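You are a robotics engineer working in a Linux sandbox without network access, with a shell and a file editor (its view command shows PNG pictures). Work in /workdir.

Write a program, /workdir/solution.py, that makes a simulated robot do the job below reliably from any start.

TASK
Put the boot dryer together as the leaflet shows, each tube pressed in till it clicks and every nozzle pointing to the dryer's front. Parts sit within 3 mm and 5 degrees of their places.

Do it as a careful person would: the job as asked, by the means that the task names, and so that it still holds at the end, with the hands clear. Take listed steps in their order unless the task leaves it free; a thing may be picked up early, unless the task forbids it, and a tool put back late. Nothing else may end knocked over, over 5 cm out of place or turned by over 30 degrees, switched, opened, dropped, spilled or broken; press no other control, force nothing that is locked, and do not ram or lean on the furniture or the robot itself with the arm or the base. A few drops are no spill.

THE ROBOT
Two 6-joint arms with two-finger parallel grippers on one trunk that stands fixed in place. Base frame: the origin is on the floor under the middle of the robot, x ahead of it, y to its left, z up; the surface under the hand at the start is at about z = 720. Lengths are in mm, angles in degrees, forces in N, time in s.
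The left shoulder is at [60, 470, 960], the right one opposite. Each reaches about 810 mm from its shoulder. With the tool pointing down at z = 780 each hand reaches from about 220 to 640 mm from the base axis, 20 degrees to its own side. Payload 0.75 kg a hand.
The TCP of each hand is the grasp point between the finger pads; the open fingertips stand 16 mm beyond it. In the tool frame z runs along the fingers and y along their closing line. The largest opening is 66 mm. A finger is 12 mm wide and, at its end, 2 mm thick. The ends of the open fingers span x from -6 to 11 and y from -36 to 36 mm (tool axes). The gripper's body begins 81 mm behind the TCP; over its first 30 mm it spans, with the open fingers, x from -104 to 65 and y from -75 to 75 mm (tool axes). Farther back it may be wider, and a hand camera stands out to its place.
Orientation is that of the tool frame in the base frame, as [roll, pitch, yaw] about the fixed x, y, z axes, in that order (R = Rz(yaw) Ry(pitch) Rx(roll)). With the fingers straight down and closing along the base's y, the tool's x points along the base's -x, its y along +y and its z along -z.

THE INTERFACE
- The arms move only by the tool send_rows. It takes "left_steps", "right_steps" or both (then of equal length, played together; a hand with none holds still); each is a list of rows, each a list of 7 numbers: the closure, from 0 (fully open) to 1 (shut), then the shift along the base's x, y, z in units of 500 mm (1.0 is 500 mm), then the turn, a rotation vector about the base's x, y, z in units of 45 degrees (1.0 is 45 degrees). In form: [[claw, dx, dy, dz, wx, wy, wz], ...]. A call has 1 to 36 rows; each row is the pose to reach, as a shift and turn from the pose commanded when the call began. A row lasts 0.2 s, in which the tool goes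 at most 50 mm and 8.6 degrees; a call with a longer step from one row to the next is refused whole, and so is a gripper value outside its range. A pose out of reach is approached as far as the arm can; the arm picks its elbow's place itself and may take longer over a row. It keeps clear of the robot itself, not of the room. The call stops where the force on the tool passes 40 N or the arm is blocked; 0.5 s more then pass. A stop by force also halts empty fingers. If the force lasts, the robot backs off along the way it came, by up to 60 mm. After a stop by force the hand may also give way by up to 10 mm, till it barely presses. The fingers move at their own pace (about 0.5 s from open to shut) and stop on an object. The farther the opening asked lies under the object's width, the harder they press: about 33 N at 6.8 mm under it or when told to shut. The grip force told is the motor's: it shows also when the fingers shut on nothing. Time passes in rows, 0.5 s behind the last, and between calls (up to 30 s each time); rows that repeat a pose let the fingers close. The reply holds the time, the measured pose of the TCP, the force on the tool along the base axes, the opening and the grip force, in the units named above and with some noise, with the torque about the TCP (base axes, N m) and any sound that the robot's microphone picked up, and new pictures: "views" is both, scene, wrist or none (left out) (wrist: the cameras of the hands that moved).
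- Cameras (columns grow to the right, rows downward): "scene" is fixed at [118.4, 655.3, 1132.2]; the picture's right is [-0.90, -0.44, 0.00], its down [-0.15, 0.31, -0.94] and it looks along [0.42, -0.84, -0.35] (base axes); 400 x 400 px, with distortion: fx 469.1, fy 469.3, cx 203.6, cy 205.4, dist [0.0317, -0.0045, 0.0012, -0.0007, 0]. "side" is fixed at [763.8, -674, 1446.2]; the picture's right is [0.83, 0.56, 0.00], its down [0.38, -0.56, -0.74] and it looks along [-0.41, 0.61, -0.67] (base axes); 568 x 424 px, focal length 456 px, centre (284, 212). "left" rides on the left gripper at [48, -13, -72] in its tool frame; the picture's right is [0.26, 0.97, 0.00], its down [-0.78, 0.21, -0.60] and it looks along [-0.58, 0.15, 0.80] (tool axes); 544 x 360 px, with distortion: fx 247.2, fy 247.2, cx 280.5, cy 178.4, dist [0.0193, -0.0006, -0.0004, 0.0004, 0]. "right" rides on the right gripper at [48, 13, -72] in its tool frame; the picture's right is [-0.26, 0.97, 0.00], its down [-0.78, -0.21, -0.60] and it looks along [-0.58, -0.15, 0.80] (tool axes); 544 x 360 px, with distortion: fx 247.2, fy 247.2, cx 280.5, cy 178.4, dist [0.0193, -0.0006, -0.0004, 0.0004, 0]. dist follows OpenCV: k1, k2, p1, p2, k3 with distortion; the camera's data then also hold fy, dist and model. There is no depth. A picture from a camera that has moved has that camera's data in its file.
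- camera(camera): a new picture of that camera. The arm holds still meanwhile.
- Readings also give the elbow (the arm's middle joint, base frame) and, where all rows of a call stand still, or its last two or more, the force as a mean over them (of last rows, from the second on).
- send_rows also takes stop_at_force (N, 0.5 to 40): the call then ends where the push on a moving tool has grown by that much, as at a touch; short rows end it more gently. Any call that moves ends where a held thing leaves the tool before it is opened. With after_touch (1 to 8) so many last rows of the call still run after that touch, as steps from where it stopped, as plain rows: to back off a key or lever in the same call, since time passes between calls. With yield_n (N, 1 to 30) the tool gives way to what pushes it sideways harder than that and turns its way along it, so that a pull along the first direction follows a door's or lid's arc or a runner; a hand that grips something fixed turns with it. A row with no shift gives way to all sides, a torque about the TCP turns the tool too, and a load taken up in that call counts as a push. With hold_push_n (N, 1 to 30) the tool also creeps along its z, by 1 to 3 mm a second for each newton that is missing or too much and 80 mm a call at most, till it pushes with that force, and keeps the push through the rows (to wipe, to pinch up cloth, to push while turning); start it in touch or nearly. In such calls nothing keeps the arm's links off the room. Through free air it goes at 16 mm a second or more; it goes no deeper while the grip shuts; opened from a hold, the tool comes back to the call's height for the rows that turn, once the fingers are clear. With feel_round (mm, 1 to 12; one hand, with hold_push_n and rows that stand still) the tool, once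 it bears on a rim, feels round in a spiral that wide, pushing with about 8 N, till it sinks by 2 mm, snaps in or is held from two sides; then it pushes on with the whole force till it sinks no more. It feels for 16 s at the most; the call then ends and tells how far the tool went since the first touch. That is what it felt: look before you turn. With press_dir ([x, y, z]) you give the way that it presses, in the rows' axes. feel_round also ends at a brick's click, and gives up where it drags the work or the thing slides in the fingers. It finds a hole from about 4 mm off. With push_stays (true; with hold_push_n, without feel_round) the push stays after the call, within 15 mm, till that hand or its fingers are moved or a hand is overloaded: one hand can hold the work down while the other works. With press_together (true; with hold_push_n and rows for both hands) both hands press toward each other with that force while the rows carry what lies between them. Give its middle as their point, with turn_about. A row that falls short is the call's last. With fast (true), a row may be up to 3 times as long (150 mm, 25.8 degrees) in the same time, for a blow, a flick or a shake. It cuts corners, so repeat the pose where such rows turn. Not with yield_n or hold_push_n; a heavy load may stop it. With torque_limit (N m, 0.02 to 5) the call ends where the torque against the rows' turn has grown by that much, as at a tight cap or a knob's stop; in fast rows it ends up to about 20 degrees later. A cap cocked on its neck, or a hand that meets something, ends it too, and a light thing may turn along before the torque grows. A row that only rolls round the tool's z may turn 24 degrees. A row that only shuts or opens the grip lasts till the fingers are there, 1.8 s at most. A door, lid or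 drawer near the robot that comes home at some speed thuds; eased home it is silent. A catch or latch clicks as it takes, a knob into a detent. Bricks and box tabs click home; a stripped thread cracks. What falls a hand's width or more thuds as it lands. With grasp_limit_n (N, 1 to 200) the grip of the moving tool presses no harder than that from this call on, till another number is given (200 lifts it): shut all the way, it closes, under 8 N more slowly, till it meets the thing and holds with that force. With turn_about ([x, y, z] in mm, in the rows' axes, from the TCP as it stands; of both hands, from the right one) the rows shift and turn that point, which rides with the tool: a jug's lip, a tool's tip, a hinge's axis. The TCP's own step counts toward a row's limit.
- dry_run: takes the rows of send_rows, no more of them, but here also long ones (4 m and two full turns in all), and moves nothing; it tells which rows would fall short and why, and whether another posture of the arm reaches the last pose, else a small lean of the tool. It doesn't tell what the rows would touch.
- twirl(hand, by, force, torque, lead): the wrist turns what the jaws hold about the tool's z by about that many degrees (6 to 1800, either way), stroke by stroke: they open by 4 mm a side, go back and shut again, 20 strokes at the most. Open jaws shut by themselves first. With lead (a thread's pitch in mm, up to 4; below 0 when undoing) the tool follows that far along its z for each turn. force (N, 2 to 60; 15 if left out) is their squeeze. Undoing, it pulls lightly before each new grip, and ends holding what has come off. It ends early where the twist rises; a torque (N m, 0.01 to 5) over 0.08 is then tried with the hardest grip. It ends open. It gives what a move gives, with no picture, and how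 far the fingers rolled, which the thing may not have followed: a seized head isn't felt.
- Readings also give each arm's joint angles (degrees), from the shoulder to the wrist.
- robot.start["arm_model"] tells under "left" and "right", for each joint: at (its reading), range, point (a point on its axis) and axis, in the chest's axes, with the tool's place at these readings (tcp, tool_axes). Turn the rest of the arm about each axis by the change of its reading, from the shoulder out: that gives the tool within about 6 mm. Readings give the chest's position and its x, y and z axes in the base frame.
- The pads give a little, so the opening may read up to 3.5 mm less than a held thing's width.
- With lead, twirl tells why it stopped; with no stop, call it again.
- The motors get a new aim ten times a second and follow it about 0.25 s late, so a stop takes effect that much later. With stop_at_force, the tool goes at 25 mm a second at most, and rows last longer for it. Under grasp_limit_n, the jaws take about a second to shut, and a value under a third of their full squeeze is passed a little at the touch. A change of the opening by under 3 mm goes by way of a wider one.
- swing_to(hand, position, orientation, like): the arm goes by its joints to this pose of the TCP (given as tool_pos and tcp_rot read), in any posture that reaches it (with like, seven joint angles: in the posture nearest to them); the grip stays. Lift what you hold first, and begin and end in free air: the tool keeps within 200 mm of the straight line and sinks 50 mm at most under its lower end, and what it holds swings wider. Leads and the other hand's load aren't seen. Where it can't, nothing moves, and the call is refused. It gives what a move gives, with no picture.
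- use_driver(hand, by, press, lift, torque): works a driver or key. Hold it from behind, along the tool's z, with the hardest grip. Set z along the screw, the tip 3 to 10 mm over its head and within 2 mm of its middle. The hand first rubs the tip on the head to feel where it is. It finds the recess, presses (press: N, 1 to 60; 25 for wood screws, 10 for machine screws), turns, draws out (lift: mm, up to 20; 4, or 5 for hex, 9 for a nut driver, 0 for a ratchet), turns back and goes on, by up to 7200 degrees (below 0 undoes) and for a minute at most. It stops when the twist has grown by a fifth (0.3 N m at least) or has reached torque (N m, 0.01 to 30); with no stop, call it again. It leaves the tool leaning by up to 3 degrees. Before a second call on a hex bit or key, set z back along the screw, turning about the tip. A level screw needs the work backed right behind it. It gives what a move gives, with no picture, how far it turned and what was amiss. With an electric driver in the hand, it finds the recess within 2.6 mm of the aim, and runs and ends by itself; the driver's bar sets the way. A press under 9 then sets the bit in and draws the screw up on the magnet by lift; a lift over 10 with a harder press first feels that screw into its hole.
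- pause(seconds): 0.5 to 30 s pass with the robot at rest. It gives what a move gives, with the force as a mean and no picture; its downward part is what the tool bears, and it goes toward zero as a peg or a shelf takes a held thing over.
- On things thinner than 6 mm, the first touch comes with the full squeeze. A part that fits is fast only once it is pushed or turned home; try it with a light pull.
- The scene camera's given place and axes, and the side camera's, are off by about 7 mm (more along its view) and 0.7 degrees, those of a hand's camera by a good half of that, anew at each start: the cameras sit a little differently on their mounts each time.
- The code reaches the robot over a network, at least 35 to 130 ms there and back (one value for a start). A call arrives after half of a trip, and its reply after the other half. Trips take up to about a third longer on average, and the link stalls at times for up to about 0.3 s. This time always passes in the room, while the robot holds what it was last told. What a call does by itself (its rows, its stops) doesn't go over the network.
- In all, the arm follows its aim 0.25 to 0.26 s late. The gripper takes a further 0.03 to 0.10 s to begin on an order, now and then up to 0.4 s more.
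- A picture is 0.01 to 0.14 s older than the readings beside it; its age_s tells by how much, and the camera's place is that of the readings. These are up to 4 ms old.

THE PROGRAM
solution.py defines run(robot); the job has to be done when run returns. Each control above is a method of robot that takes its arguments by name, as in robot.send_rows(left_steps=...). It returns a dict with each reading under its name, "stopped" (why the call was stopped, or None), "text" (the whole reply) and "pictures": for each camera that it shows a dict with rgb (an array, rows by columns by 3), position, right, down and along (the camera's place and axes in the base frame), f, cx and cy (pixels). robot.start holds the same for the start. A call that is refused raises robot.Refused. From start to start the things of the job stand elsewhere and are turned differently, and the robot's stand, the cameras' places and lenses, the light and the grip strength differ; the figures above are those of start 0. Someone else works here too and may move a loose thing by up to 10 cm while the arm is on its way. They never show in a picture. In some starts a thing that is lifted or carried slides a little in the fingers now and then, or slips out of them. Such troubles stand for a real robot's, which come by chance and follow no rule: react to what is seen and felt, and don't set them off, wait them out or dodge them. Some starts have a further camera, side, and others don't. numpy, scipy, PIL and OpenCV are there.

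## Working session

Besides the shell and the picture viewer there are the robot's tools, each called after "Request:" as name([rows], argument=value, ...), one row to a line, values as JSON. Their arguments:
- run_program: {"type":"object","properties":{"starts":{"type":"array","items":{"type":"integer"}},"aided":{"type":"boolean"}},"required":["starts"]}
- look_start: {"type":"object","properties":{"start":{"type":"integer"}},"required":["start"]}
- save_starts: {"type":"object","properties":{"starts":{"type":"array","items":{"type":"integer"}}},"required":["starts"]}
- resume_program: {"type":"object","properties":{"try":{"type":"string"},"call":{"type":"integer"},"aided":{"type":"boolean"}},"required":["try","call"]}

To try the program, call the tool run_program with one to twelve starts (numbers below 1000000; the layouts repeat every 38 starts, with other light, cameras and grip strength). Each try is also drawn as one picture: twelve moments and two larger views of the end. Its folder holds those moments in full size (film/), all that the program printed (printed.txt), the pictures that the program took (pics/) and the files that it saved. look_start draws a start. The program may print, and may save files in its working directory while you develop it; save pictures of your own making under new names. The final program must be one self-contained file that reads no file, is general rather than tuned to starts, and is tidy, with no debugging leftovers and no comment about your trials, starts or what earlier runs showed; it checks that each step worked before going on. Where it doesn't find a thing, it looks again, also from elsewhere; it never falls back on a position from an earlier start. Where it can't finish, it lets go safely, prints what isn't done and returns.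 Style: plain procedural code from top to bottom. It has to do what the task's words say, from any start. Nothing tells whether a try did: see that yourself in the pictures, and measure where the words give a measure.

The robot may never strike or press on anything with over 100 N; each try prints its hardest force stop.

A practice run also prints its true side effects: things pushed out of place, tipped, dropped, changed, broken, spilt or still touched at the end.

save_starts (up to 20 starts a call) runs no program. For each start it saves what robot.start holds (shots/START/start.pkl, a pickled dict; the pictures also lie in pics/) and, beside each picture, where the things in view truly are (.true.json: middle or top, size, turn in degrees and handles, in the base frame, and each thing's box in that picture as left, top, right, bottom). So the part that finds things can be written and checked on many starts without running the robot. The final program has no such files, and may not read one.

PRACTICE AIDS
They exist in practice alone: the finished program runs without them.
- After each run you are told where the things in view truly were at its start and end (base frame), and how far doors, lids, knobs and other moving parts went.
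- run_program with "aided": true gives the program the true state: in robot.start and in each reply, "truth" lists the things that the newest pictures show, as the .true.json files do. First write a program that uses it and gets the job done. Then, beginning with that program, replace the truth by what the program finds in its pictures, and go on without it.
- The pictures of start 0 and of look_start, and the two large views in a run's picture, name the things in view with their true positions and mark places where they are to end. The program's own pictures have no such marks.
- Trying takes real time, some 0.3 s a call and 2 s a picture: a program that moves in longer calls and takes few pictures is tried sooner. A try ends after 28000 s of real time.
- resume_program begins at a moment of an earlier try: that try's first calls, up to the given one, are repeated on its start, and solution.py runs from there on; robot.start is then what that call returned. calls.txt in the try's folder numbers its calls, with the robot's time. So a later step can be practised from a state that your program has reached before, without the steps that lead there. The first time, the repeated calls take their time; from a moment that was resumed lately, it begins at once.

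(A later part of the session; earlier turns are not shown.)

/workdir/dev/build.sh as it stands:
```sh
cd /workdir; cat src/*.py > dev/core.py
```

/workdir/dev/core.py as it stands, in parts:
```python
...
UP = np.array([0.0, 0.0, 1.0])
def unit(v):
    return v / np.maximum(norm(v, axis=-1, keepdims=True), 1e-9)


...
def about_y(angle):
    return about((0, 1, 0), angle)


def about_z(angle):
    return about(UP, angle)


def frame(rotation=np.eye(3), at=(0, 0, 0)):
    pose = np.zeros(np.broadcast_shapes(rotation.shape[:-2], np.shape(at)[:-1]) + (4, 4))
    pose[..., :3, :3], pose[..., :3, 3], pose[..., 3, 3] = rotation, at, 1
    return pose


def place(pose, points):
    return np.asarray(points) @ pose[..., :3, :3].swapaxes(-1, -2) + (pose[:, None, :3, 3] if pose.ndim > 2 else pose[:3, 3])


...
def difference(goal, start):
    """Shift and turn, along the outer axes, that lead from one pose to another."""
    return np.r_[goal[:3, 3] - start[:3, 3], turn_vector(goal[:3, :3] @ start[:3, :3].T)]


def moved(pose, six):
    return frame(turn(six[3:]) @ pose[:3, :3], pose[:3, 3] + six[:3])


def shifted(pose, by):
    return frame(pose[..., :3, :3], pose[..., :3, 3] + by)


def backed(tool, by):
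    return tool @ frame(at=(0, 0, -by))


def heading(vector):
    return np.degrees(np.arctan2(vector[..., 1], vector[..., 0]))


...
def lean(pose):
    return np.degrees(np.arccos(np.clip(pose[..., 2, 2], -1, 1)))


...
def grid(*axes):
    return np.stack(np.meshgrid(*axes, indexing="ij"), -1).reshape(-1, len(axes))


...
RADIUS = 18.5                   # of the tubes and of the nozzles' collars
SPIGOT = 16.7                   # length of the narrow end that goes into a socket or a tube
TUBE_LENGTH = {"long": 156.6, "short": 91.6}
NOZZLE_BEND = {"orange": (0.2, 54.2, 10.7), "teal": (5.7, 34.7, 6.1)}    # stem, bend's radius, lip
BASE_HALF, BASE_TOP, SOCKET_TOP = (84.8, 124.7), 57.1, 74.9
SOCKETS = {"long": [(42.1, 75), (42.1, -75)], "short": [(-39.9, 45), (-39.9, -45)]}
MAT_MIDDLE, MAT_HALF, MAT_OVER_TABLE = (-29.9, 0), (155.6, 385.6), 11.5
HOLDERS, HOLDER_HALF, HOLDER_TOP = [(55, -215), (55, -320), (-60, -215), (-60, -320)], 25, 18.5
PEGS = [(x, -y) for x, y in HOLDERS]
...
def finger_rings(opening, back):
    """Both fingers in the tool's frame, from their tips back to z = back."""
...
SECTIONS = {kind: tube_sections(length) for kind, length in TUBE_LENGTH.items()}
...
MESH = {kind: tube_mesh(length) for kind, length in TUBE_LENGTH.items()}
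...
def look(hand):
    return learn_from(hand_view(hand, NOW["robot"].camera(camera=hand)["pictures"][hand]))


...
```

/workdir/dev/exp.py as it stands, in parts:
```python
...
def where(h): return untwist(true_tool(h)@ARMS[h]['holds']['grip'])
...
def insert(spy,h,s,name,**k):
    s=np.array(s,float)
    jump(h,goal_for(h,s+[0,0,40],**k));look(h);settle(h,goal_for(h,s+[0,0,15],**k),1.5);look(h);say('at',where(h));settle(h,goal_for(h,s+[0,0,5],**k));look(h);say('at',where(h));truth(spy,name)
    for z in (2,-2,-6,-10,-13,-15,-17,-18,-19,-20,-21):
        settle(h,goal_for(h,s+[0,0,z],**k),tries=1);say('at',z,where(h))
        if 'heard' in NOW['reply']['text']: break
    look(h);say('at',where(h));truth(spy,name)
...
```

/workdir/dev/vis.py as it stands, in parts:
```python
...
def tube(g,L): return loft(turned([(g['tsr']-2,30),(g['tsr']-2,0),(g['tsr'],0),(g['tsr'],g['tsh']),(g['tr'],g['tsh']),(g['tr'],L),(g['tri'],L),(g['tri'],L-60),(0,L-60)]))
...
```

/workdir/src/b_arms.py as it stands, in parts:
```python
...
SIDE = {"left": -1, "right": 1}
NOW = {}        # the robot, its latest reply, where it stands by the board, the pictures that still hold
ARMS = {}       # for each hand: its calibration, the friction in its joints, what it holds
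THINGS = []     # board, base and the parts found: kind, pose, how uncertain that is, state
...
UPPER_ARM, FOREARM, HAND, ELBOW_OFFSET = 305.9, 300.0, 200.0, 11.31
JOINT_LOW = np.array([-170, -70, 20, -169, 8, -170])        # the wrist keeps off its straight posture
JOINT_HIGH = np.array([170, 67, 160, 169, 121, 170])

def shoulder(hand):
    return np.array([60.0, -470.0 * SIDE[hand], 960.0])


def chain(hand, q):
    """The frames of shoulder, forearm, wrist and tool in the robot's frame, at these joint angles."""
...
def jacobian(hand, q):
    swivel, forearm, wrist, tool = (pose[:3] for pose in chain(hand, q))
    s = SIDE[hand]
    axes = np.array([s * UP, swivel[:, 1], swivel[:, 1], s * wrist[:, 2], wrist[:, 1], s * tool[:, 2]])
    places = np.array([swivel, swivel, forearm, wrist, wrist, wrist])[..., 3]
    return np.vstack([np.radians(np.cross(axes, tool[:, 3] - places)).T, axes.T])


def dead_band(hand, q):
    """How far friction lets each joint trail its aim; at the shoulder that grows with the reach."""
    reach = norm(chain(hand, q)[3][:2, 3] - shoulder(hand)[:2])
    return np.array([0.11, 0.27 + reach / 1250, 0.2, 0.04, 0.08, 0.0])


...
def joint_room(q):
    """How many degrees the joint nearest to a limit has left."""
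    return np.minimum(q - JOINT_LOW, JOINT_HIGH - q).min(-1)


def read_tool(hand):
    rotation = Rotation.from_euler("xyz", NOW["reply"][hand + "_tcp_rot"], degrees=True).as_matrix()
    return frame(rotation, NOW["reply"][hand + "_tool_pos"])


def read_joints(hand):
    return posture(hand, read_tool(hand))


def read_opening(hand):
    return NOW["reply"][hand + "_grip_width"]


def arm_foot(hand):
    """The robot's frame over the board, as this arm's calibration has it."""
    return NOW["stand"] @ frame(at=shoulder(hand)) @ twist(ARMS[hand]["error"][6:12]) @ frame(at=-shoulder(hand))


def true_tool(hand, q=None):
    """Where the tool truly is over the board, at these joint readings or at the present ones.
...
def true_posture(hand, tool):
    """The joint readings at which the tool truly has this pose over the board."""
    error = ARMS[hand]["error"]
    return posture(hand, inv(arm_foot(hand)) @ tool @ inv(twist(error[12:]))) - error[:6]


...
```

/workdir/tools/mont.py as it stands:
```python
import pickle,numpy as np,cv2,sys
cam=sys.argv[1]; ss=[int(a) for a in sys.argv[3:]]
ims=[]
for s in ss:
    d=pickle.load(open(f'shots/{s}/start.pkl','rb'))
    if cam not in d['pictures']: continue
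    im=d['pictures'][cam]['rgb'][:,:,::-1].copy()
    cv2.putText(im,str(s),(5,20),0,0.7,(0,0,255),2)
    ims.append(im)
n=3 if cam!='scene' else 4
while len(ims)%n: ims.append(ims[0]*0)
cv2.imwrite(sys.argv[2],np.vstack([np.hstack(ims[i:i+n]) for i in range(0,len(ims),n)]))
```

View /workdir/start0/pics/000_side.png

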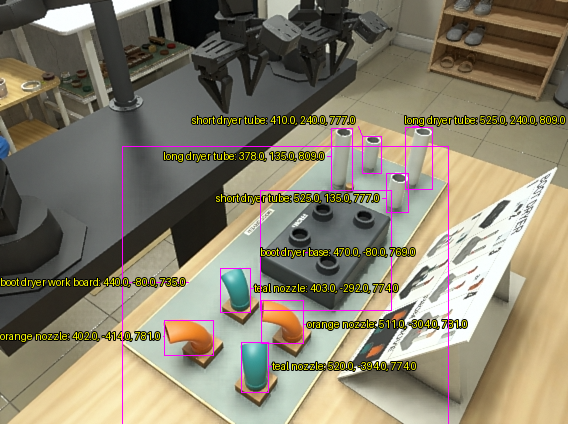

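View /workdir/start0/pics/000_scene.png

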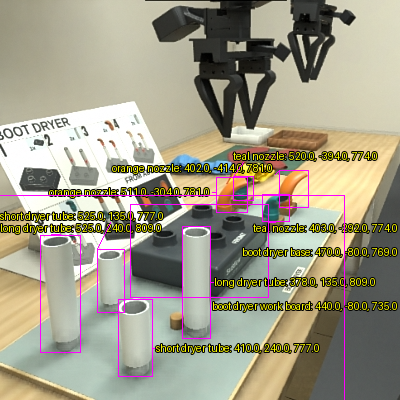

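```bash
cd /workdir; python tools/mont.py scene v/m1.jpg 0 1 4 6 7 11 16 18 23 31 35 36; python tools/mont.py right v/m2.jpg 0 1 6 7 16 18 23 31 36; python tools/mont.py left v/m3.jpg 0 1 6 7 11 18 23 31 36; cat tools/grips.py; cat tools/tab.py
```

```text
import sys;sys.path.insert(0,'/workdir/dev')
from exp import *
def dense(m,n=4):
    f=m['points'][m['faces']];s=np.linspace(0,1,n,endpoint=False)[:,None,None]
    return (f[:,0]*(1-s)+f[:,3]*s).reshape(-1,3)
for kind in ('orange','teal'):
  P=dense(MESH[kind]);P=P[P[:,2]>31]
  for hgt in (24,28):
    print(kind,hgt,'rows tilt, cols rel azimuth (0 = from front): gap to finger / min z of points in the palm zone')
    print('    ',*[f'{a:9d}' for a in range(0,181,15)])
    for tilt in (0,15,30,40,50,60,70,80):
        row=[]
        for az in range(0,181,15):
            p=place(inv(at((0,0,hgt),az,tilt)),P);z=p[:,2]
            lo=np.interp(z,[-72,-50,-40,16],[-22,-24,-21.6,-1.9]);hi=np.interp(z,[-72,-50,-40,16],[22,24,19,7.8]);face=18+np.interp(z,[-72,-40,16],[6.5,4.6,0])
            d=np.max([lo-p[:,0],p[:,0]-hi,face-np.abs(p[:,1]),z-16],axis=0)
            k=(p[:,0]>-32)&(p[:,0]<66)
            row.append(f'{d[z<-8].min() if (z<-8).any() else 99:5.1f}/{-z[k].min():3.0f}')
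        print(f'{tilt:4d}',*row)
import json,glob,pickle,os,numpy as np
nom={'long dryer tube':[(-60,215),(55,320)],'short dryer tube':[(-60,320),(55,215)],'orange nozzle':[(-68,-334.5),(41,-224.5)],'teal nozzle':[(-67,-212),(50,-314)]}
for s in range(38):
    d=pickle.load(open(f'shots/{s}/start.pkl','rb'))
    th={}
    for f in glob.glob(f'shots/{s}/pics/*.true.json'):
        for t in json.load(open(f))['things']:
            th[(t['name'],tuple(t['centre']))]=t
    b=[t for t in th.values() if t['name']=='boot dryer base'][0]
    o=[]
    for k in sorted(th):
        t=th[k]
        if t['name'] in nom:
            r=np.array(t['centre'][:2])-b['centre'][:2]
            if min(np.hypot(*(r-n)) for n in nom[t['name']])>2 or t['tilt']: o.append((t['name'],r.tolist(),t['centre'][2],t['yaw'],t['tilt']))
    l=[(t['centre'],t['yaw']) for t in th.values() if t['name']=='leaflet']
    print(s,'S' if 'side' in d['pictures'] else '-',len(th),b['centre'][:2],b['yaw'],o,l, np.round(d['left_tool_pos']),np.round(d['right_tool_pos']))
```

View /workdir/v/m1.jpg

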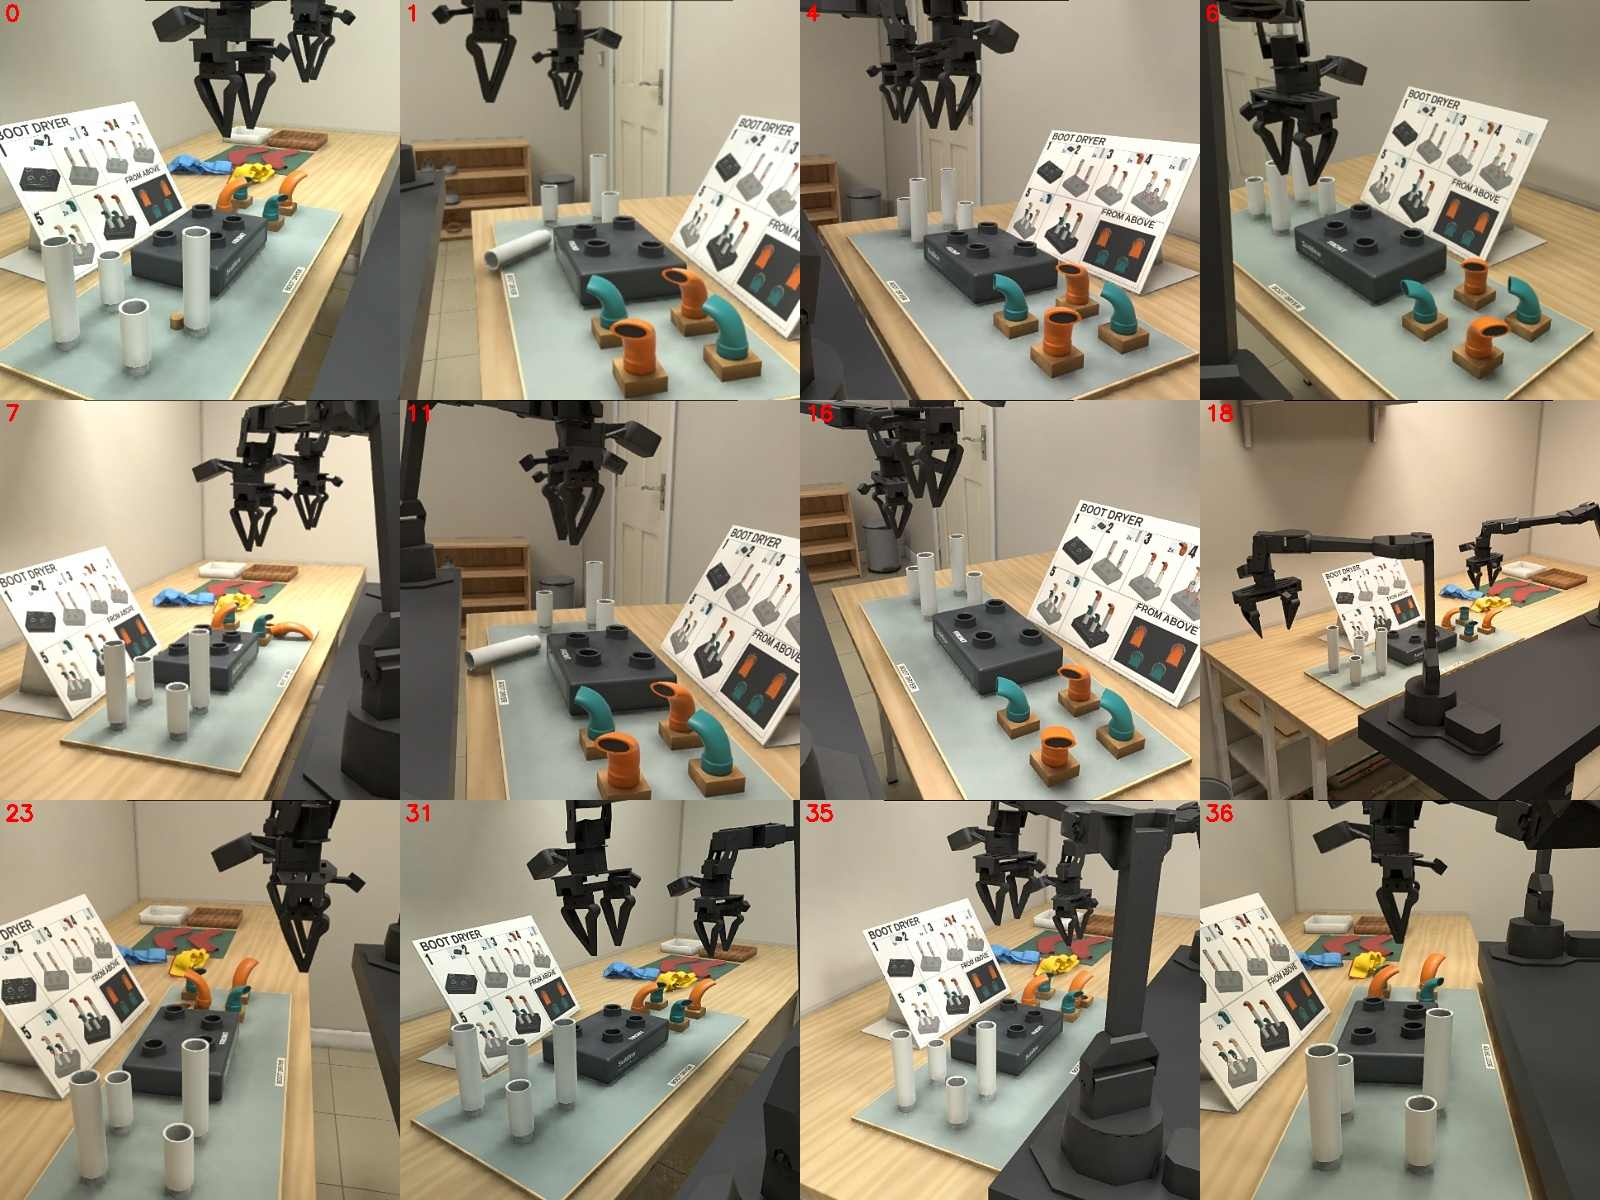

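View /workdir/v/m2.jpg

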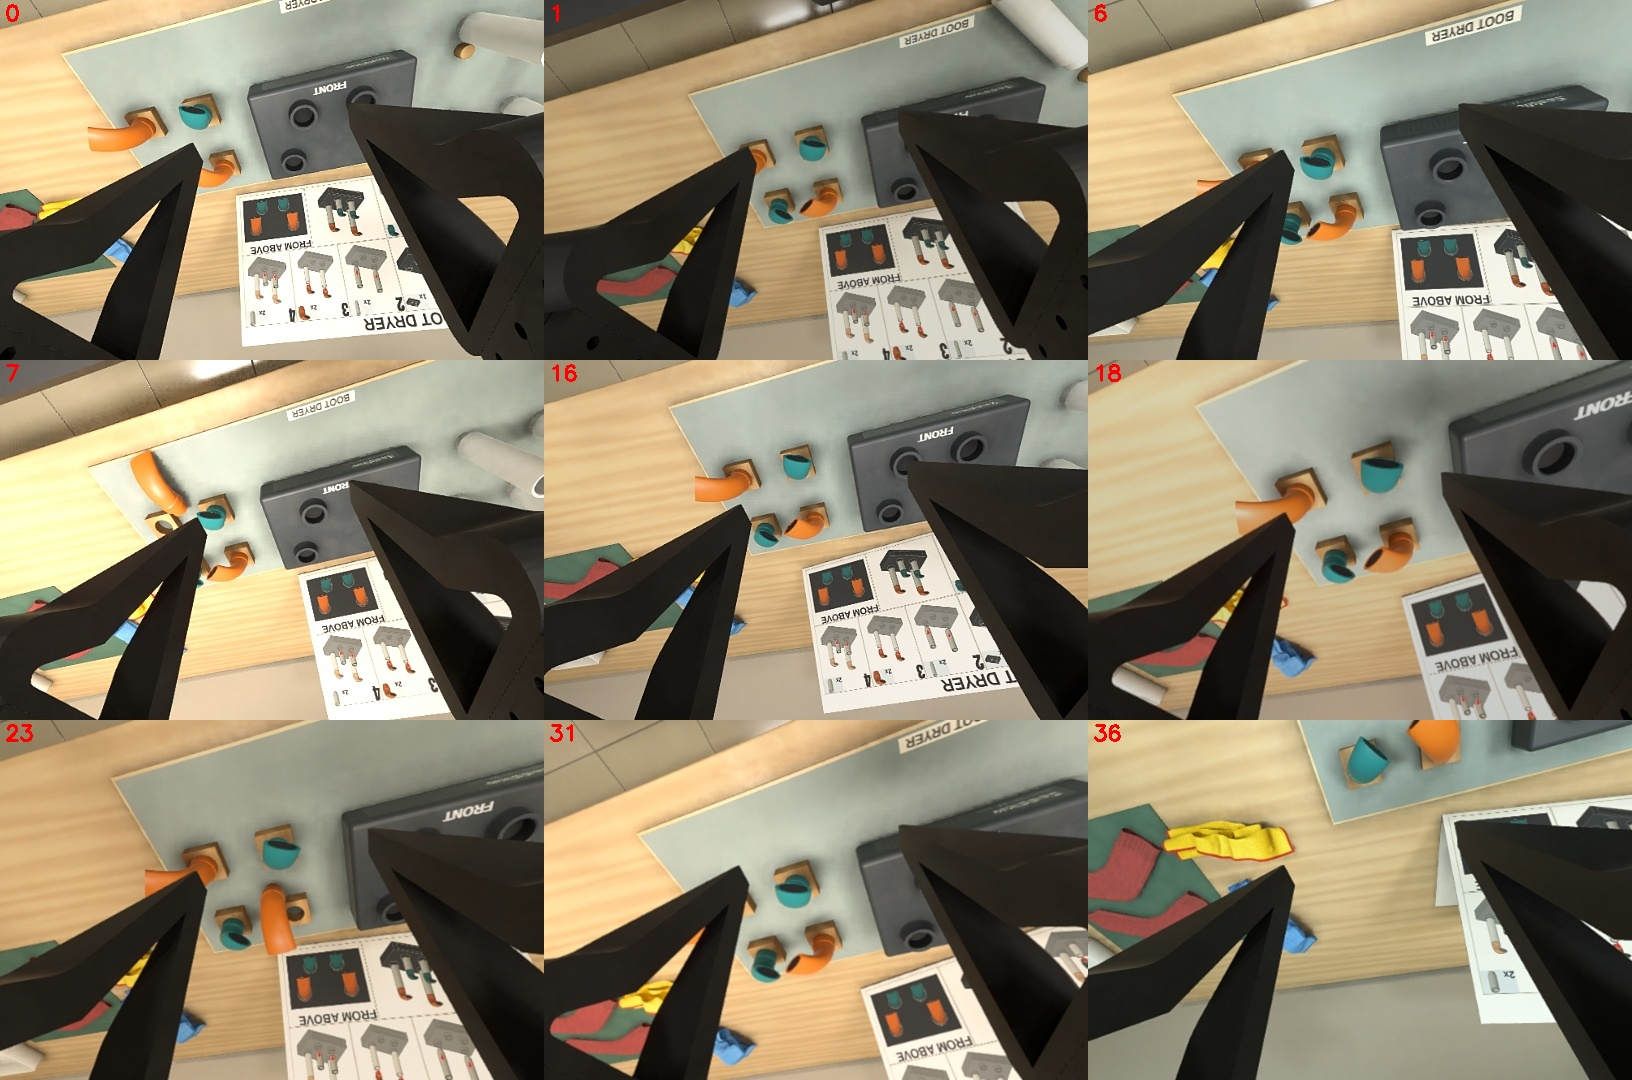

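View /workdir/v/m3.jpg

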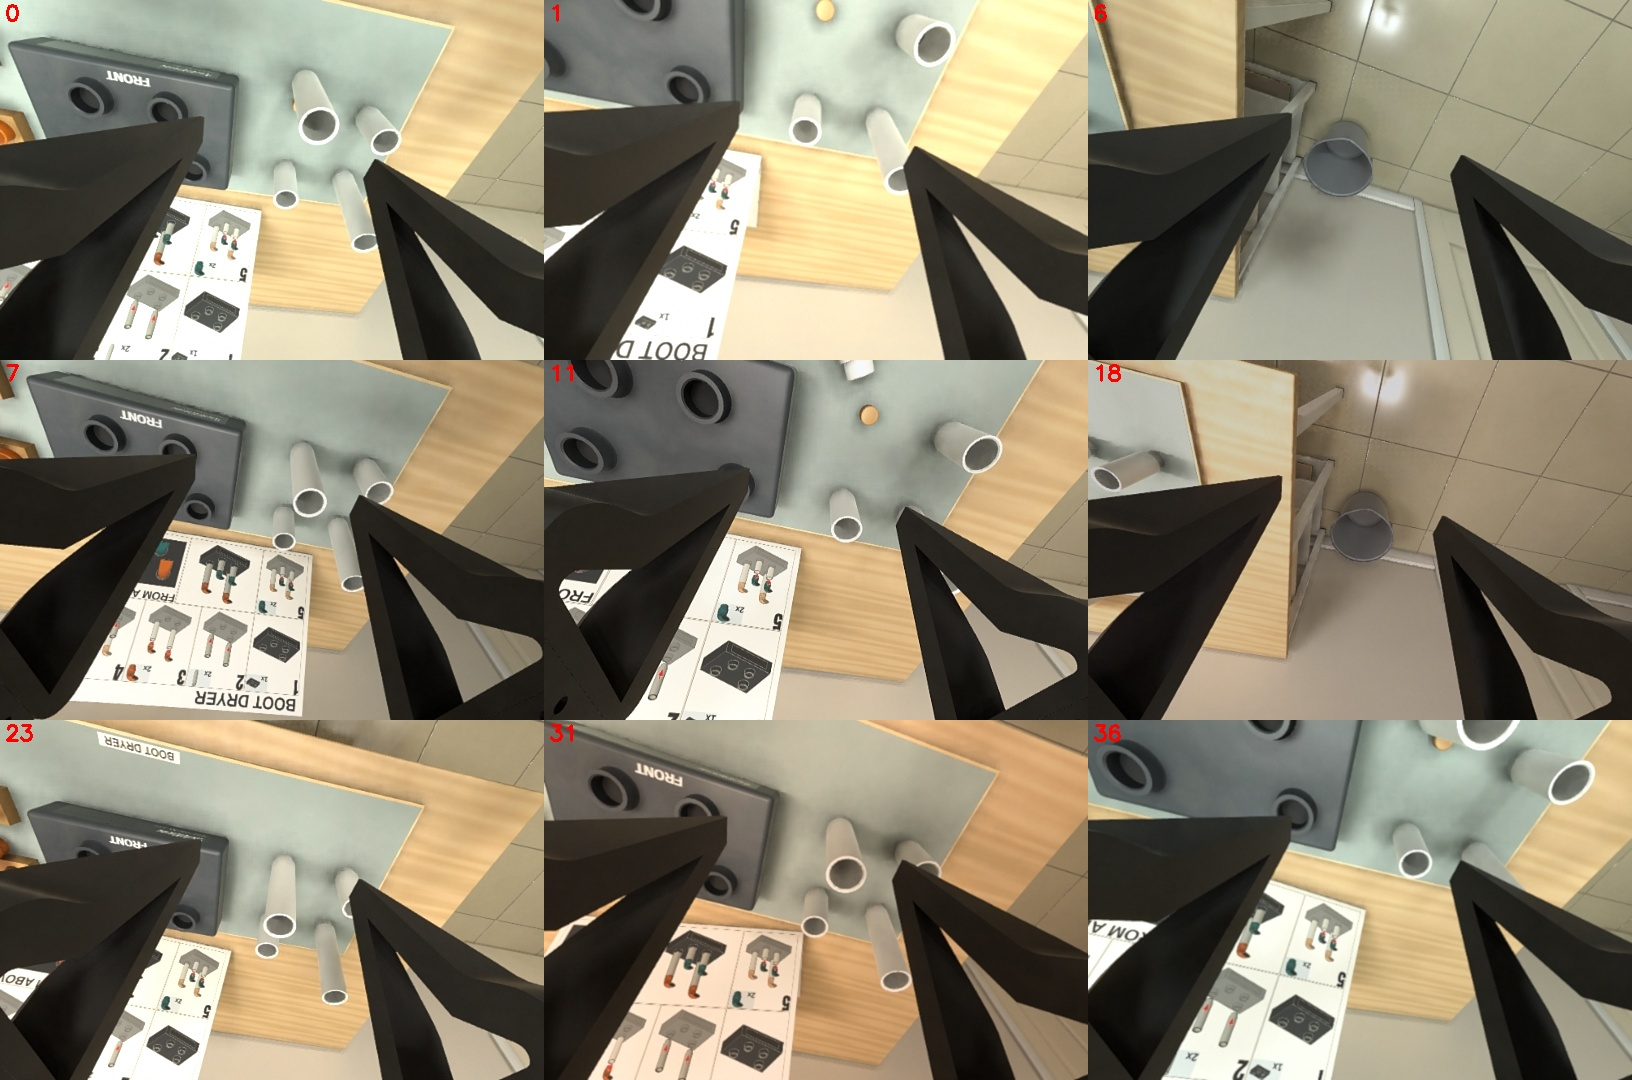

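```bash
cd /workdir; cat > src/d_room.py <<'EOF'

# ---------------------------------------------------------------- keeping clear of things

TIGHT, ROOMY = 8, 22        # the least gap allowed between the hand and a thing, and a comfortable one


def post(low, high, radius, middle=(0, 0), half=(0, 0)):
    """An upright solid, as its pose, half sizes and radius: a box whose sides are swollen by the radius."""
    return frame(at=(*middle, (low + high) / 2)), np.array([*half, (high - low) / 2]), radius


def horn_solid(one, other):
    along, thick = other[0] - one[0], norm(one[1])
    axes = np.array([np.cross((0, 1, 0), unit(along)), (0, 1, 0), unit(along)]).T
    return frame(axes, one[0] + along / 2), np.array([0, other[2, 1] - thick, norm(along) / 2 + 2]), thick


SOLIDS = {kind: [post(0, length, RADIUS)] for kind, length in TUBE_LENGTH.items()}
SOLIDS.update({kind: [post(0, 32, RADIUS)] + [horn_solid(*SECTIONS[kind][[a, b]]) for a, b in ((2, 6), (6, 9), (9, 12))]
               for kind in NOZZLE_BEND})
SOLIDS["base"] = [post(0, BASE_TOP, 7, half=np.subtract(BASE_HALF, 7))]
SOLIDS["base"] += [post(0, SOCKET_TOP, 21, at) for pair in SOCKETS.values() for at in pair]
SOLIDS["board"] = [post(-200, -MAT_OVER_TABLE, 0, half=(900, 1200)), post(-200, 0, 0, MAT_MIDDLE, MAT_HALF)]
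SOLIDS["board"] += [post(-20, HOLDER_TOP, 0, at, (HOLDER_HALF, HOLDER_HALF)) for at in HOLDERS]
SOLIDS["board"] += [post(-20, 20, 11, at) for at in PEGS]
LEAFLET = frame(about_y(36), (128, 0, 0)) @ frame(at=(50, 0, 160)), np.array([50, 330, 162]), 0
ROBOT = [post(773, 833, 0, half=(175, 615))] + [post(833, 1000, 95, shoulder(hand)[:2]) for hand in SIDE]


def solids_of(thing):
    return [(thing["pose"] @ pose, half, radius) for pose, half, radius in SOLIDS[thing["kind"]]]


def room_solids(without=None):
    solids = [LEAFLET] + [(NOW["stand"] @ pose, half, radius) for pose, half, radius in ROBOT]
    return solids + [solid for thing in THINGS if thing is not without and thing["state"] not in ("held", "lost")
                     for solid in solids_of(thing)]


def solid_gap(points, half, radius):
    """The distance of points, in a solid's frame, from that solid; below zero inside it."""
    x, y, z = np.moveaxis(np.abs(points) - half, -1, 0)
    side = np.sqrt(np.maximum(x, 0) ** 2 + np.maximum(y, 0) ** 2) + np.minimum(np.maximum(x, y), 0) - radius
    return np.sqrt(np.maximum(side, 0) ** 2 + np.maximum(z, 0) ** 2) + np.minimum(np.maximum(side, z), 0)


def gaps(poses, balls, solids, enough=40.0):
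    """For each pose of a body made of balls (x, y, z, radius), its least gap to the solids."""
    middle = balls[:, :3].mean(0, keepdims=True)
    size = (norm(balls[:, :3] - middle, axis=1) + balls[:, 3]).max()
    least = np.full(len(poses), enough)
    for pose, half, radius in solids:
        inside = inv(pose) @ poses
        near = solid_gap(place(inside, middle)[:, 0], half, radius) - size < least
        least[near] = np.minimum(least[near], (solid_gap(place(inside[near], balls[:, :3]), half, radius) - balls[:, 3]).min(1))
    return least


def palm_balls(hand):
    """The fingers' rail, the camera and the bracket opposite, in the tool's frame."""
    return np.vstack([grid((-32, -1, 30), np.linspace(-76, 76, 7), (-73, -105), [0]),
                      grid((45, 66), 13 * SIDE[hand] + np.array([-11, 11]), (-71, -94), [0]),
                      grid((-60, -90, -118), (-24, 0, 24), (-93, -140), [0])])


def finger_balls(opening):
    """The fingers' edges; their tips may come nearer to things than the rest of the hand."""
    corners = np.vstack([rings[-1] for back in (16, 5, -8, -24, -40, -56) for rings in finger_rings(opening, back)])
    return np.c_[corners, np.interp(corners[:, 2], (-40, 0), (-3, -TIGHT))]


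def part_balls(kind, pose=np.eye(4), above=0):
    sections = SECTIONS[kind][SECTIONS[kind][:, 0, 2] > above]
    return np.c_[place(pose, sections[:, 0]), sections[:, 2, 1]]


def clearance(hand, q, solids, opening=66, load=None):
    """For each set of joint readings, the least gap of the arm and its load to the solids and to itself."""
    forearm, tool = arm_foot(hand) @ chain(hand, q + ARMS[hand]["error"][:6])[1], true_tool(hand, q)
    balls = [palm_balls(hand), finger_balls(opening)] + ([part_balls(load["kind"], load["grip"])] if load else [])
    return np.min([gaps(tool, np.vstack(balls + [grid([0], [0], (-135, -165, -200), [40])]), solids),
                   gaps(forearm, grid([0], [0], np.linspace(0, 270, 9), [40]), solids),
                   gaps(inv(forearm) @ tool, np.vstack(balls), [post(0, FOREARM - 30, 25)])], axis=0)
EOF
git mv src/d_motion.py src/e_motion.py 2>/dev/null || mv src/d_motion.py src/e_motion.py
cat > src/e_motion.py <<'EOF'

# ---------------------------------------------------------------- moving

PARKED = np.array([0.0, -35, 110, 0, 90, 0])
LIFTS = np.array([(0, -up, fold * up, 0, 0, 0) for up in (0, 6, 12, 20, 30, 45) for fold in (0, 0.5, 1) if up or not fold])
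HIGH = 230          # a hand at this height passes over all loose parts, wherever they stand


def send(hand, rows, **options):
    rows = [[ARMS[hand]["claw"], *(row[:3] / 500).tolist(), *(row[3:] / 45).tolist()] for row in rows]
    reply = NOW["reply"] = NOW["robot"].send_rows(**{hand + "_steps": rows}, **options)
    NOW["clicks"] += "snap" in reply["text"]
    return reply


def set_claw(hand, claw):
    ARMS[hand]["claw"] = float(claw)
    send(hand, [np.zeros(6)] * 3)


def shortened(rows):
    """The rows, with any step that a row may not take cut down to what it may."""
    done = [np.zeros(6)]
    for row in rows:
        step = row - done[-1]
        done.append(done[-1] + step / max(1, norm(step[:3]) / 48, norm(step[3:]) / 8.2))
    return done[1:]


def follow(hand, corners, pace=1.0):
    """Leads the joints through these readings, aiming each ahead by the band in which friction holds it.

    Returns whether the arm went all the way.
    """
    arm, path = ARMS[hand], []
    for a, b in zip([read_joints(hand), *corners], corners):
        probes = chain(hand, np.linspace(a, b, 5))[3]
        steps = 4 * np.array([difference(*pair) for pair in zip(probes[1:], probes)])
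        size = max(norm(steps[:, :3], axis=1).max() / 30, norm(steps[:, 3:], axis=1).max() / 6, np.abs(b - a).max() / 9)
        path += list(np.linspace(a, b, int(size / pace) + 2)[1:])
    for first in range(0, len(path), 34):
        start, slack, rows = read_tool(hand), arm["slack"], []
        q = begun = read_joints(hand)
        behind = jacobian(hand, q) @ slack
        for step in path[first:first + 34]:
            band = dead_band(hand, step)
            slack = np.clip(slack + 10 * (step - q), -band, band)
            q = step
            rows.append(difference(chain(hand, q)[3], start) + jacobian(hand, q) @ slack - behind)
        reply = send(hand, shortened(rows + rows[-1:]))
        stuck = np.abs(read_joints(hand) - begun) < 0.1
        arm["slack"] = np.clip(slack + stuck * (q - read_joints(hand)), -band, band)
        if reply["stopped"]:
            return False
    return True


def go_straight(hand, goal, pace=1.0):
    """Leads the tool along a straight line; returns False where the arm can't do that or is stopped."""
    start = true_tool(hand)
    way = difference(goal, start)
    shares = np.linspace(0, 1, int(max(norm(way[:3]) / 12, norm(way[3:]) / 4)) + 2)
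    path = true_posture(hand, np.array([moved(start, way * share) for share in shares]))
    if joint_room(path).min() < min(joint_room(path[0]), 0) - 3 or np.abs(np.diff(path, axis=0)).max() > 50:
        return False
    return follow(hand, path[1:], pace)


def settle(hand, goal, within=0.8, pace=1.0):
    """Goes straight to a pose of the tool and corrects till it is there; returns whether it came near."""
    for _ in range(5):
        off = difference(goal, true_tool(hand))
        if max(norm(off[:3]), norm(off[3:])) < within:
            break
        if not go_straight(hand, goal, pace):
            return False
    return norm(difference(goal, true_tool(hand))[:3]) < within + 3


def way_cost(hand, a, b, solids, least):
    """The length of the joints' straight way from a to b, the more the nearer it passes to things."""
    length = (np.abs(b - a) * (1, 1, 0.8, 0.3, 0.45, 0.2)).max()
    gap = clearance(hand, np.linspace(a, b, int(length / 1.2) + 2), solids, read_opening(hand), ARMS[hand]["holds"])
    return np.inf if gap.min() < least else length * (1 + 30 * ((1 - gap / 40) ** 3).mean())


def clear_way(hand, end):
    """Joint readings that lead up, across and down to the end without touching anything, or None."""
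    start, solids, load = read_joints(hand), room_solids(), ARMS[hand]["holds"]
    least = min(TIGHT, clearance(hand, np.array([start, end]), solids, read_opening(hand), load).min() - 2)
    low_way = load or norm(difference(true_tool(hand, end), true_tool(hand))[:3]) < 60
    choices = []
    for q in (start, end):
        vias = [via for via in q + LIFTS if joint_room(via) >= min(0, joint_room(q))]
        choices.append([(way_cost(hand, q, via, solids, least) + (0 if low_way else max(HIGH - true_tool(hand, via)[2, 3], 0)), via)
                        for via in vias])
    best, way = np.inf, None
    for cost, a, b in sorted(((up + down, a, b) for up, a in choices[0] for down, b in choices[1]), key=lambda pair: pair[0]):
        if cost + abs(b[0] - a[0]) < best:
            cost += way_cost(hand, a, b, solids, least)
            if cost < best:
                best, way = cost, [a, b, end]
    return way


def park(hand):
    if np.abs(read_joints(hand) - PARKED).max() < 5:
        return True
    way = clear_way(hand, PARKED)
    return way is not None and follow(hand, way)


def travel(hand, goal):
    """Parks the other arm and brings the tool round everything to a pose; returns whether it got there."""
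    end = true_posture(hand, goal)
    way = clear_way(hand, end) if joint_room(end) > 0 else None
    if way is None or not park(other_hand(hand)) or not follow(hand, way[:2]):
        return False
    if np.abs(way[1] - end).max() > 1:
        look(hand)
    end = true_posture(hand, goal)
    return joint_room(end) > -3 and follow(hand, [end])
EOF
cat > src/g_plan.py <<'EOF'

# ---------------------------------------------------------------- choosing how to take a part and where to set it

PAD = np.array([3.0, 0, 6])         # the middle between the fingers' pads, in the tool's frame
YAWS = np.arange(0, 360, 10)
STAND_OFF, RAISE = 65, 40           # how far the hand backs off a part, and lifts it out of its seat
REGRIP = 5                          # the cost of setting a part down and taking it anew


def pointing(azimuth, tilt, at):
    """The tool's pose with its pads at a point and its fingers tilted from straight down toward an azimuth."""
    return frame(about_z(azimuth) @ about_y(180 - tilt), at) @ frame(at=-PAD)


def grips_on(kind):
    """Poses of the tool in a part's frame (styles, azimuths, 4, 4) and what speaks against each."""
    heights = np.arange(36, TUBE_LENGTH[kind] - 10, 14) if kind in TUBE_LENGTH else (25, 28)
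    styles = grid(heights, np.arange(0, 91, 10))
    tools = np.array([pointing(YAWS, tilt, height * UP) for height, tilt in styles])
    flat = tools.reshape(-1, 4, 4)
    gap = gaps(flat, np.vstack([palm_balls(hand) for hand in SIDE]), SOLIDS[kind])
    x, y, z = np.moveaxis(place(inv(flat), MESH[kind]["points"]), -1, 0)
    beside = (np.abs(x - 1) < np.interp(z, (-40, 16), (22, 7))) & (z < -8)
    pinch = np.where(beside, np.abs(y) - RADIUS - np.interp(z, (-72, -40, 16), (6.5, 4.6, 0)), -9).max(1)
    cost = np.where((gap < 5) | (pinch > 3), np.inf, np.maximum(1 - gap / 14, 0) * 2 + np.maximum(pinch + 1, 0))
    seat_x = place(inv(flat), [-4 * UP])[:, 0, 0]
    cost = (cost + np.clip((seat_x - 30) / 20, 0, 1.5)).reshape(len(styles), -1) + styles[:, :1] / 60
    usable = np.isfinite(cost).any(1)
    return tools[usable], cost[usable]


GRIPS = {kind: grips_on(kind) for kind in SECTIONS}


def pose_costs(hand, tools, solids, opening=66, load=None):
    """What speaks against each pose of the tool: joints near their limits and things near the hand."""
    q = true_posture(hand, tools)
    room = np.minimum(q - JOINT_LOW, JOINT_HIGH - q)
    cost = np.where(room.min(1) < 3, np.inf, 3 * (np.maximum(1 - room / (15, 12, 40, 25, 28, 25), 0) ** 2).sum(1))
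    reached = np.isfinite(cost)
    gap = clearance(hand, q[reached], solids, opening, load)
    cost[reached] += np.where(gap < TIGHT, np.inf, 3 * np.maximum(1 - gap / ROOMY, 0) ** 2)
    return cost


def work_costs(hand, tools, solids):
    """What speaks against taking or leaving a part at each pose, with the ways in from behind and from above."""
    flat = tools.reshape(-1, 4, 4)
    cost = pose_costs(hand, flat, solids)
    for way, opening in ((backed(flat, STAND_OFF), 66), (shifted(flat, RAISE * UP), 2 * RADIUS), (backed(flat, STAND_OFF / 2), 66)):
        fine = np.isfinite(cost)
        cost[fine] += 0.4 * pose_costs(hand, way[fine], solids, opening)
    return cost.reshape(tools.shape[:-2])


def grip_costs(kind, pose, solids):
    return np.array([work_costs(hand, pose @ GRIPS[kind][0], solids) for hand in SIDE])


def seat_pose(seat):
    """Where a part's foot is when it sits there. A seat is the thing it is on, a point on that, and its depth."""
    return seat["on"]["pose"] @ frame(at=seat["at"])


def socket_seat(at):
    return dict(on=THINGS[1], at=(*at, SOCKET_TOP - SPIGOT), depth=SPIGOT, clicks=True)


def tube_seat(tube):
    return dict(on=tube, at=(0, 0, TUBE_LENGTH[tube["kind"]] - SPIGOT), depth=SPIGOT, clicks=False)


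def spare_seats(kind):
    """Where a part can be set down to be taken anew: tubes in front of the base, nozzles in holders or on tubes."""
    if kind in TUBE_LENGTH:
        return [dict(on=THINGS[0], at=(-135, y, 0), depth=0, clicks=False) for y in (-120, -60, 0, 60, 120)]
    return ([dict(on=THINGS[0], at=(*at, 2.5), depth=HOLDER_TOP - 2.5, clicks=False) for at in HOLDERS]
            + [tube_seat(tube) for tube in THINGS if tube["state"] == "fast"])


def turned_poses(seat):
    return seat_pose(seat) @ frame(about_z(YAWS))


def finishing_costs(part, seats):
    """What it costs to bring the part to the first seat: from each seat and yaw, and held in each grip."""
    kind, solids = part["kind"], room_solids(part)
    own = np.array([np.where(gaps(turned_poses(seat), part_balls(kind, above=44), solids) < 4, np.inf, 0) for seat in seats])
    tables = [grip_costs(kind, seat_pose(seat), solids) if np.isfinite(free).any() else np.full((2, *GRIPS[kind][1].shape), np.inf)
              for seat, free in zip(seats, own)]
    tables = np.array([[np.roll(table, -k, -1) for k in range(len(YAWS))] for table in tables])
    standing = np.full(own.shape, np.inf)
    standing[0, :len(YAWS) if kind in TUBE_LENGTH else 1] = 0
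    for _ in range(3):
        held = (tables + (standing + own)[..., None, None, None]).min((0, 1)) + GRIPS[kind][1]
        standing = np.minimum(standing, (tables + held).min((2, 3, 4)) + REGRIP)
    return standing + own, held


def plan_move(part, goal):
    """The cheapest first grip on the way to the goal, with the seats where the part may be set down next."""
    kind = part["kind"]
    taking = grip_costs(kind, part["pose"], room_solids(part))
    taking += np.random.default_rng(part["failures"]).random(taking.shape) * min(part["failures"], 3)
    for seats in ([goal], [goal] + [seat for seat in spare_seats(kind) if seat != goal]):
        standing, held = finishing_costs(part, seats)
        total = taking + held
        if total.min() < REGRIP + 3:
            break
    hand, style, azimuth = np.unravel_index(total.argmin(), total.shape)
    return dict(cost=total.min(), part=part, hand=list(SIDE)[hand], tool=GRIPS[kind][0][style, azimuth], seats=seats, standing=standing)


def choose_seat(hand, plan):
    """The seat and yaw that suit the part as it now lies in the hand, or None."""
    tools = np.array([turned_poses(seat) for seat in plan["seats"]]) @ inv(plan["part"]["grip"])
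    cost = plan["standing"] + work_costs(hand, tools, room_solids())
    seat, yaw = np.unravel_index(cost.argmin(), cost.shape)
    return (plan["seats"][seat], YAWS[yaw]) if np.isfinite(cost.min()) else None
EOF
python - <<'EOF'
import re
s=open('src/b_arms.py').read()
s=s.replace('''def shoulder(hand):
    return np.array([60.0, -470.0 * SIDE[hand], 960.0])
''','''def other_hand(hand):
    return "left" if hand == "right" else "right"


def shoulder(hand):
    return np.array([60.0, -470.0 * SIDE[hand], 960.0])
''')
open('src/b_arms.py','w').write(s)
s=open('src/g_plan.py').read()
s=s.replace("if seat != goal]","if norm(seat_pose(seat) - seat_pose(goal)) > 1]")
open('src/g_plan.py','w').write(s)
EOF
sh dev/build.sh
cat > tools/plan_test.py <<'EOF'
import sys,time;sys.path.insert(0,'/workdir/dev')
import core as S
from core import *
np.set_printoptions(suppress=True,precision=1,linewidth=200)
LAY={(370,-130):36,(370,-80):22,(370,-30):24,(370,20):5,(370,70):17,(420,-80):2,(420,-30):3,(420,20):11,(420,70):14,(470,-130):16,(470,-80):0,(470,-30):7,(470,20):4,(470,70):1,(520,-80):23,(520,-30):6,(520,20):29,(520,70):18}
def setup(b):
    NOW['stand']=frame(at=(-b[0],-b[1],-731.5));THINGS.clear()
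    for h in SIDE: ARMS[h]=dict(error=np.zeros(18),holds=None)
    def add(k,x,y,z=0,a=0): THINGS.append(dict(kind=k,pose=frame(about_z(a),(x,y,z)),state='loose',failures=0))
    add('board',0,0);add('base',0,0)
    for a in [('long',-60,215),('long',55,320),('short',55,215),('short',-60,320),('orange',55,-215,2.5,35),('orange',-60,-320,2.5,60),('teal',55,-320,2.5,-50),('teal',-60,-215,2.5,-25)]: add(*a)
def desc(h,T):
    q=true_posture(h,T);return f"az{heading(-T[:3,0]+T[:3,2]):4.0f} q{q[2]:4.0f},{q[4]:4.0f} c{clearance(h,q[None],room_solids(part))[0]:3.0f}"
def run(b):
  global part
  setup(b);print(b,LAY.get(b));t0=time.time()
  for kind,on in (('long',None),('orange','long'),('short',None),('teal','short')):
    goals=[socket_seat(a) for a in SOCKETS[kind][::-1]] if on is None else [tube_seat(t) for t in sorted([t for t in THINGS if t['kind']==on],key=lambda t:-t['pose'][1,3])]
    for g in goals:
        for leg in range(4):
            p=min([plan_move(t,g) for t in THINGS if t['kind']==kind and t['state']=='loose'],key=lambda p:p['cost']);part=p['part']
            if not np.isfinite(p['cost']): print('   ',kind,'INFEASIBLE');break
            h=p['hand'];T=part['pose']@p['tool'];d1=desc(h,T);frm=part['pose'][:2,3].copy();part['grip']=inv(p['tool']);part['state']='held'
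            seat,yaw=choose_seat(h,p);part['pose']=seat_pose(seat)@frame(about_z(yaw));part['state']='loose'
            print(f"    {kind:6s} {p['cost']:4.1f} {h[0]} h{place(p['tool'],PAD)[2]:4.0f} t{180-lean(p['tool']):3.0f} rel{heading(-p['tool'][:3,0]+p['tool'][:3,2]):4.0f} | {frm} {d1} -> {part['pose'][:3,3]} yaw {yaw} {desc(h,part['pose']@p['tool'])}")
            if seat is g and (on is None or yaw==0): part['state']='fast' if on is None else 'done';part['pose']=seat_pose(g);break
  print('  time',time.time()-t0)
if __name__=='__main__':
    print({k:v[0].shape for k,v in GRIPS.items()})
    for b in LAY:
        if len(sys.argv)<2 or str(LAY[b]) in sys.argv[1:]: run(b)
EOF
python tools/plan_test.py 4 18 36 23
```

```text
{'long': (64, 36, 4, 4), 'short': (40, 36, 4, 4), 'orange': (20, 36, 4, 4), 'teal': (20, 36, 4, 4)}
(370, -130) 36
    long    2.1 r h  92 t 20 rel  60 | [-60. 215.] az  60 q  63,  50 c 40 -> [ 42.1 -75.   58.2] yaw 0 az  60 q 109,  40 c 40
    long    0.8 l h  36 t 50 rel -90 | [ 55. 320.] az -90 q 111,  47 c 31 -> [42.1 75.  58.2] yaw 70 az -20 q  75,  38 c 23
    orange  3.5 r h  25 t 40 rel 120 | [  55. -215.] az 155 q  83,  84 c 12 -> [ 42.1  75.  198.1] yaw 0 az 120 q  66,  78 c 23
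    orange  2.7 r h  28 t 10 rel 180 | [ -60. -320.] az-120 q 138,  34 c 10 -> [ 42.1 -75.  198.1] yaw 0 az 180 q  77,  88 c 23
    short   1.1 l h  36 t 50 rel-140 | [-60. 320.] az-140 q 105,  69 c 31 -> [-39.9 -45.   58.2] yaw 100 az -40 q  54,  35 c 23
    short   0.9 l h  36 t 50 rel -80 | [ 55. 215.] az -80 q 105,  34 c 20 -> [-39.9  45.   58.2] yaw 70 az -10 q  65,  56 c 23
    teal    2.0 r h  28 t 40 rel   0 | [  55. -320.] az -50 q 130,  39 c  9 -> [-39.9  45.  133.1] yaw 0 az   0 q 104,  52 c 20
    teal    6.8 r h  28 t 40 rel   0 | [ -60. -215.] az -25 q 147,  39 c 12 -> [-39.9 -45.  133.1] yaw 0 az   0 q 123,  45 c 17
  time 22.029260635375977
(470, 20) 4
    long    0.9 l h  36 t 50 rel -90 | [ 55. 320.] az -90 q  90,  64 c 31 -> [ 42.1 -75.   58.2] yaw 70 az -20 q  55,  36 c 21
    long    0.9 l h  36 t 50 rel  20 | [-60. 215.] az  20 q 119,  48 c 18 -> [42.1 75.  58.2] yaw 260 az -80 q  87,  40 c 23
    orange  3.5 r h  28 t 60 rel  60 | [ -60. -320.] az 120 q  96,  80 c 11 -> [ 42.1  75.  198.1] yaw 0 az  60 q  57,  21 c 23
    orange  7.8 r h  28 t  0 rel   0 | [  55. -215.] az  35 q  64,  64 c 10 -> [ -60.  -320.     2.5] yaw 0 az   0 q 111,  41 c 16
    orange  0.7 r h  25 t 50 rel  90 | [ -60. -320.] az  90 q 119,  53 c 16 -> [ 42.1 -75.  198.1] yaw 0 az  90 q  67,  58 c 23
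    short   0.8 l h  36 t 50 rel-110 | [-60. 320.] az-110 q 107,  68 c 31 -> [-39.9 -45.   58.2] yaw 100 az -10 q  75,  45 c 23
    short   0.8 l h  36 t 50 rel -70 | [ 55. 215.] az -70 q 102,  41 c 31 -> [-39.9  45.   58.2] yaw 60 az -10 q  99,  37 c 23
    teal    1.5 r h  28 t 60 rel   0 | [ -60. -215.] az -25 q 107,  62 c 12 -> [-39.9  45.  133.1] yaw 0 az   0 q  51,  65 c 23
    teal    1.6 r h  28 t 40 rel   0 | [  55. -320.] az -50 q  90,  55 c  9 -> [-39.9 -45.  133.1] yaw 0 az   0 q  75,  55 c 17
  time 22.664091110229492
(520, -80) 23
    long    4.1 r h 120 t 70 rel  80 | [-60. 215.] az  80 q  59,  30 c 30 -> [ 42.1 -75.   58.2] yaw 0 az  80 q  85,  59 c 40
    long    0.9 l h  36 t 50 rel -80 | [ 55. 320.] az -80 q  81,  52 c 31 -> [42.1 75.  58.2] yaw 10 az -70 q  58,  33 c 23
    orange  2.7 r h  28 t 60 rel  60 | [ -60. -320.] az 120 q  79,  92 c 11 -> [ 42.1  75.  198.1] yaw 0 az  60 q  70,  24 c 23
    orange  7.8 r h  28 t  0 rel   0 | [  55. -215.] az  35 q  62,  65 c 10 -> [ -60.  -320.     2.5] yaw 0 az   0 q 106,  43 c 16
    orange  0.6 r h  25 t 50 rel  90 | [ -60. -320.] az  90 q 105,  63 c 16 -> [ 42.1 -75.  198.1] yaw 0 az  90 q  64,  68 c 23
    short   3.0 l h  36 t 60 rel-120 | [-60. 320.] az-120 q  79,  83 c 29 -> [-39.9 -45.   58.2] yaw 90 az -30 q  49,  30 c 24
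    short   0.8 l h  36 t 50 rel -70 | [ 55. 215.] az -70 q  79,  36 c 31 -> [-39.9  45.   58.2] yaw 60 az -10 q  62,  44 c 23
    teal    1.1 r h  28 t 40 rel   0 | [ -60. -215.] az -25 q 117,  37 c 12 -> [-39.9  45.  133.1] yaw 0 az   0 q  69,  54 c 20
    teal    1.6 r h  28 t 40 rel   0 | [  55. -320.] az -50 q  91,  47 c  9 -> [-39.9 -45.  133.1] yaw 0 az   0 q  93,  43 c 17
  time 25.25487446784973
(520, 70) 18
    long    0.9 l h  36 t 50 rel -80 | [ 55. 320.] az -80 q  81,  64 c 31 -> [ 42.1 -75.   58.2] yaw 10 az -70 q  58,  33 c 23
    long    0.9 l h  36 t 50 rel  20 | [-60. 215.] az  20 q 120,  43 c 18 -> [42.1 75.  58.2] yaw 260 az -80 q  78,  48 c 23
    orange  6.8 r h  28 t 60 rel  60 | [ -60. -320.] az 120 q  80,  83 c 11 -> [ 42.1 -75.  198.1] yaw 10 az  70 q  64,  36 c 23
    orange  0.4 l h  25 t 60 rel -80 | [ 42.1 -75. ] az -70 q  62,  35 c 23 -> [ 42.1  75.  198.1] yaw 0 az -80 q  78,  56 c 23
    orange 10.0 r h  28 t 10 rel   0 | [  55. -215.] az  35 q  47,  62 c  9 -> [ -60.  -320.     2.5] yaw 10 az  10 q 102,  36 c 15
    orange  0.8 r h  25 t 60 rel  80 | [ -60. -320.] az  90 q 105,  61 c 16 -> [ 42.1 -75.  198.1] yaw 0 az  80 q  55,  48 c 23
    short   0.8 l h  36 t 50 rel -90 | [-60. 320.] az -90 q 106,  63 c 31 -> [-39.9 -45.   58.2] yaw 80 az -10 q  82,  37 c 23
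    short   0.8 l h  36 t 50 rel -70 | [ 55. 215.] az -70 q  91,  46 c 31 -> [-39.9  45.   58.2] yaw 70 az   0 q  97,  39 c 21
    teal    3.6 r h  25 t 60 rel  20 | [ -60. -215.] az  -5 q 104,  50 c 11 -> [-39.9  45.  133.1] yaw 0 az  20 q  42,  45 c 23
    teal    2.2 r h  28 t 50 rel   0 | [  55. -320.] az -50 q  65,  68 c 10 -> [-39.9 -45.  133.1] yaw 0 az   0 q  54,  59 c 15
  time 21.925530910491943
```

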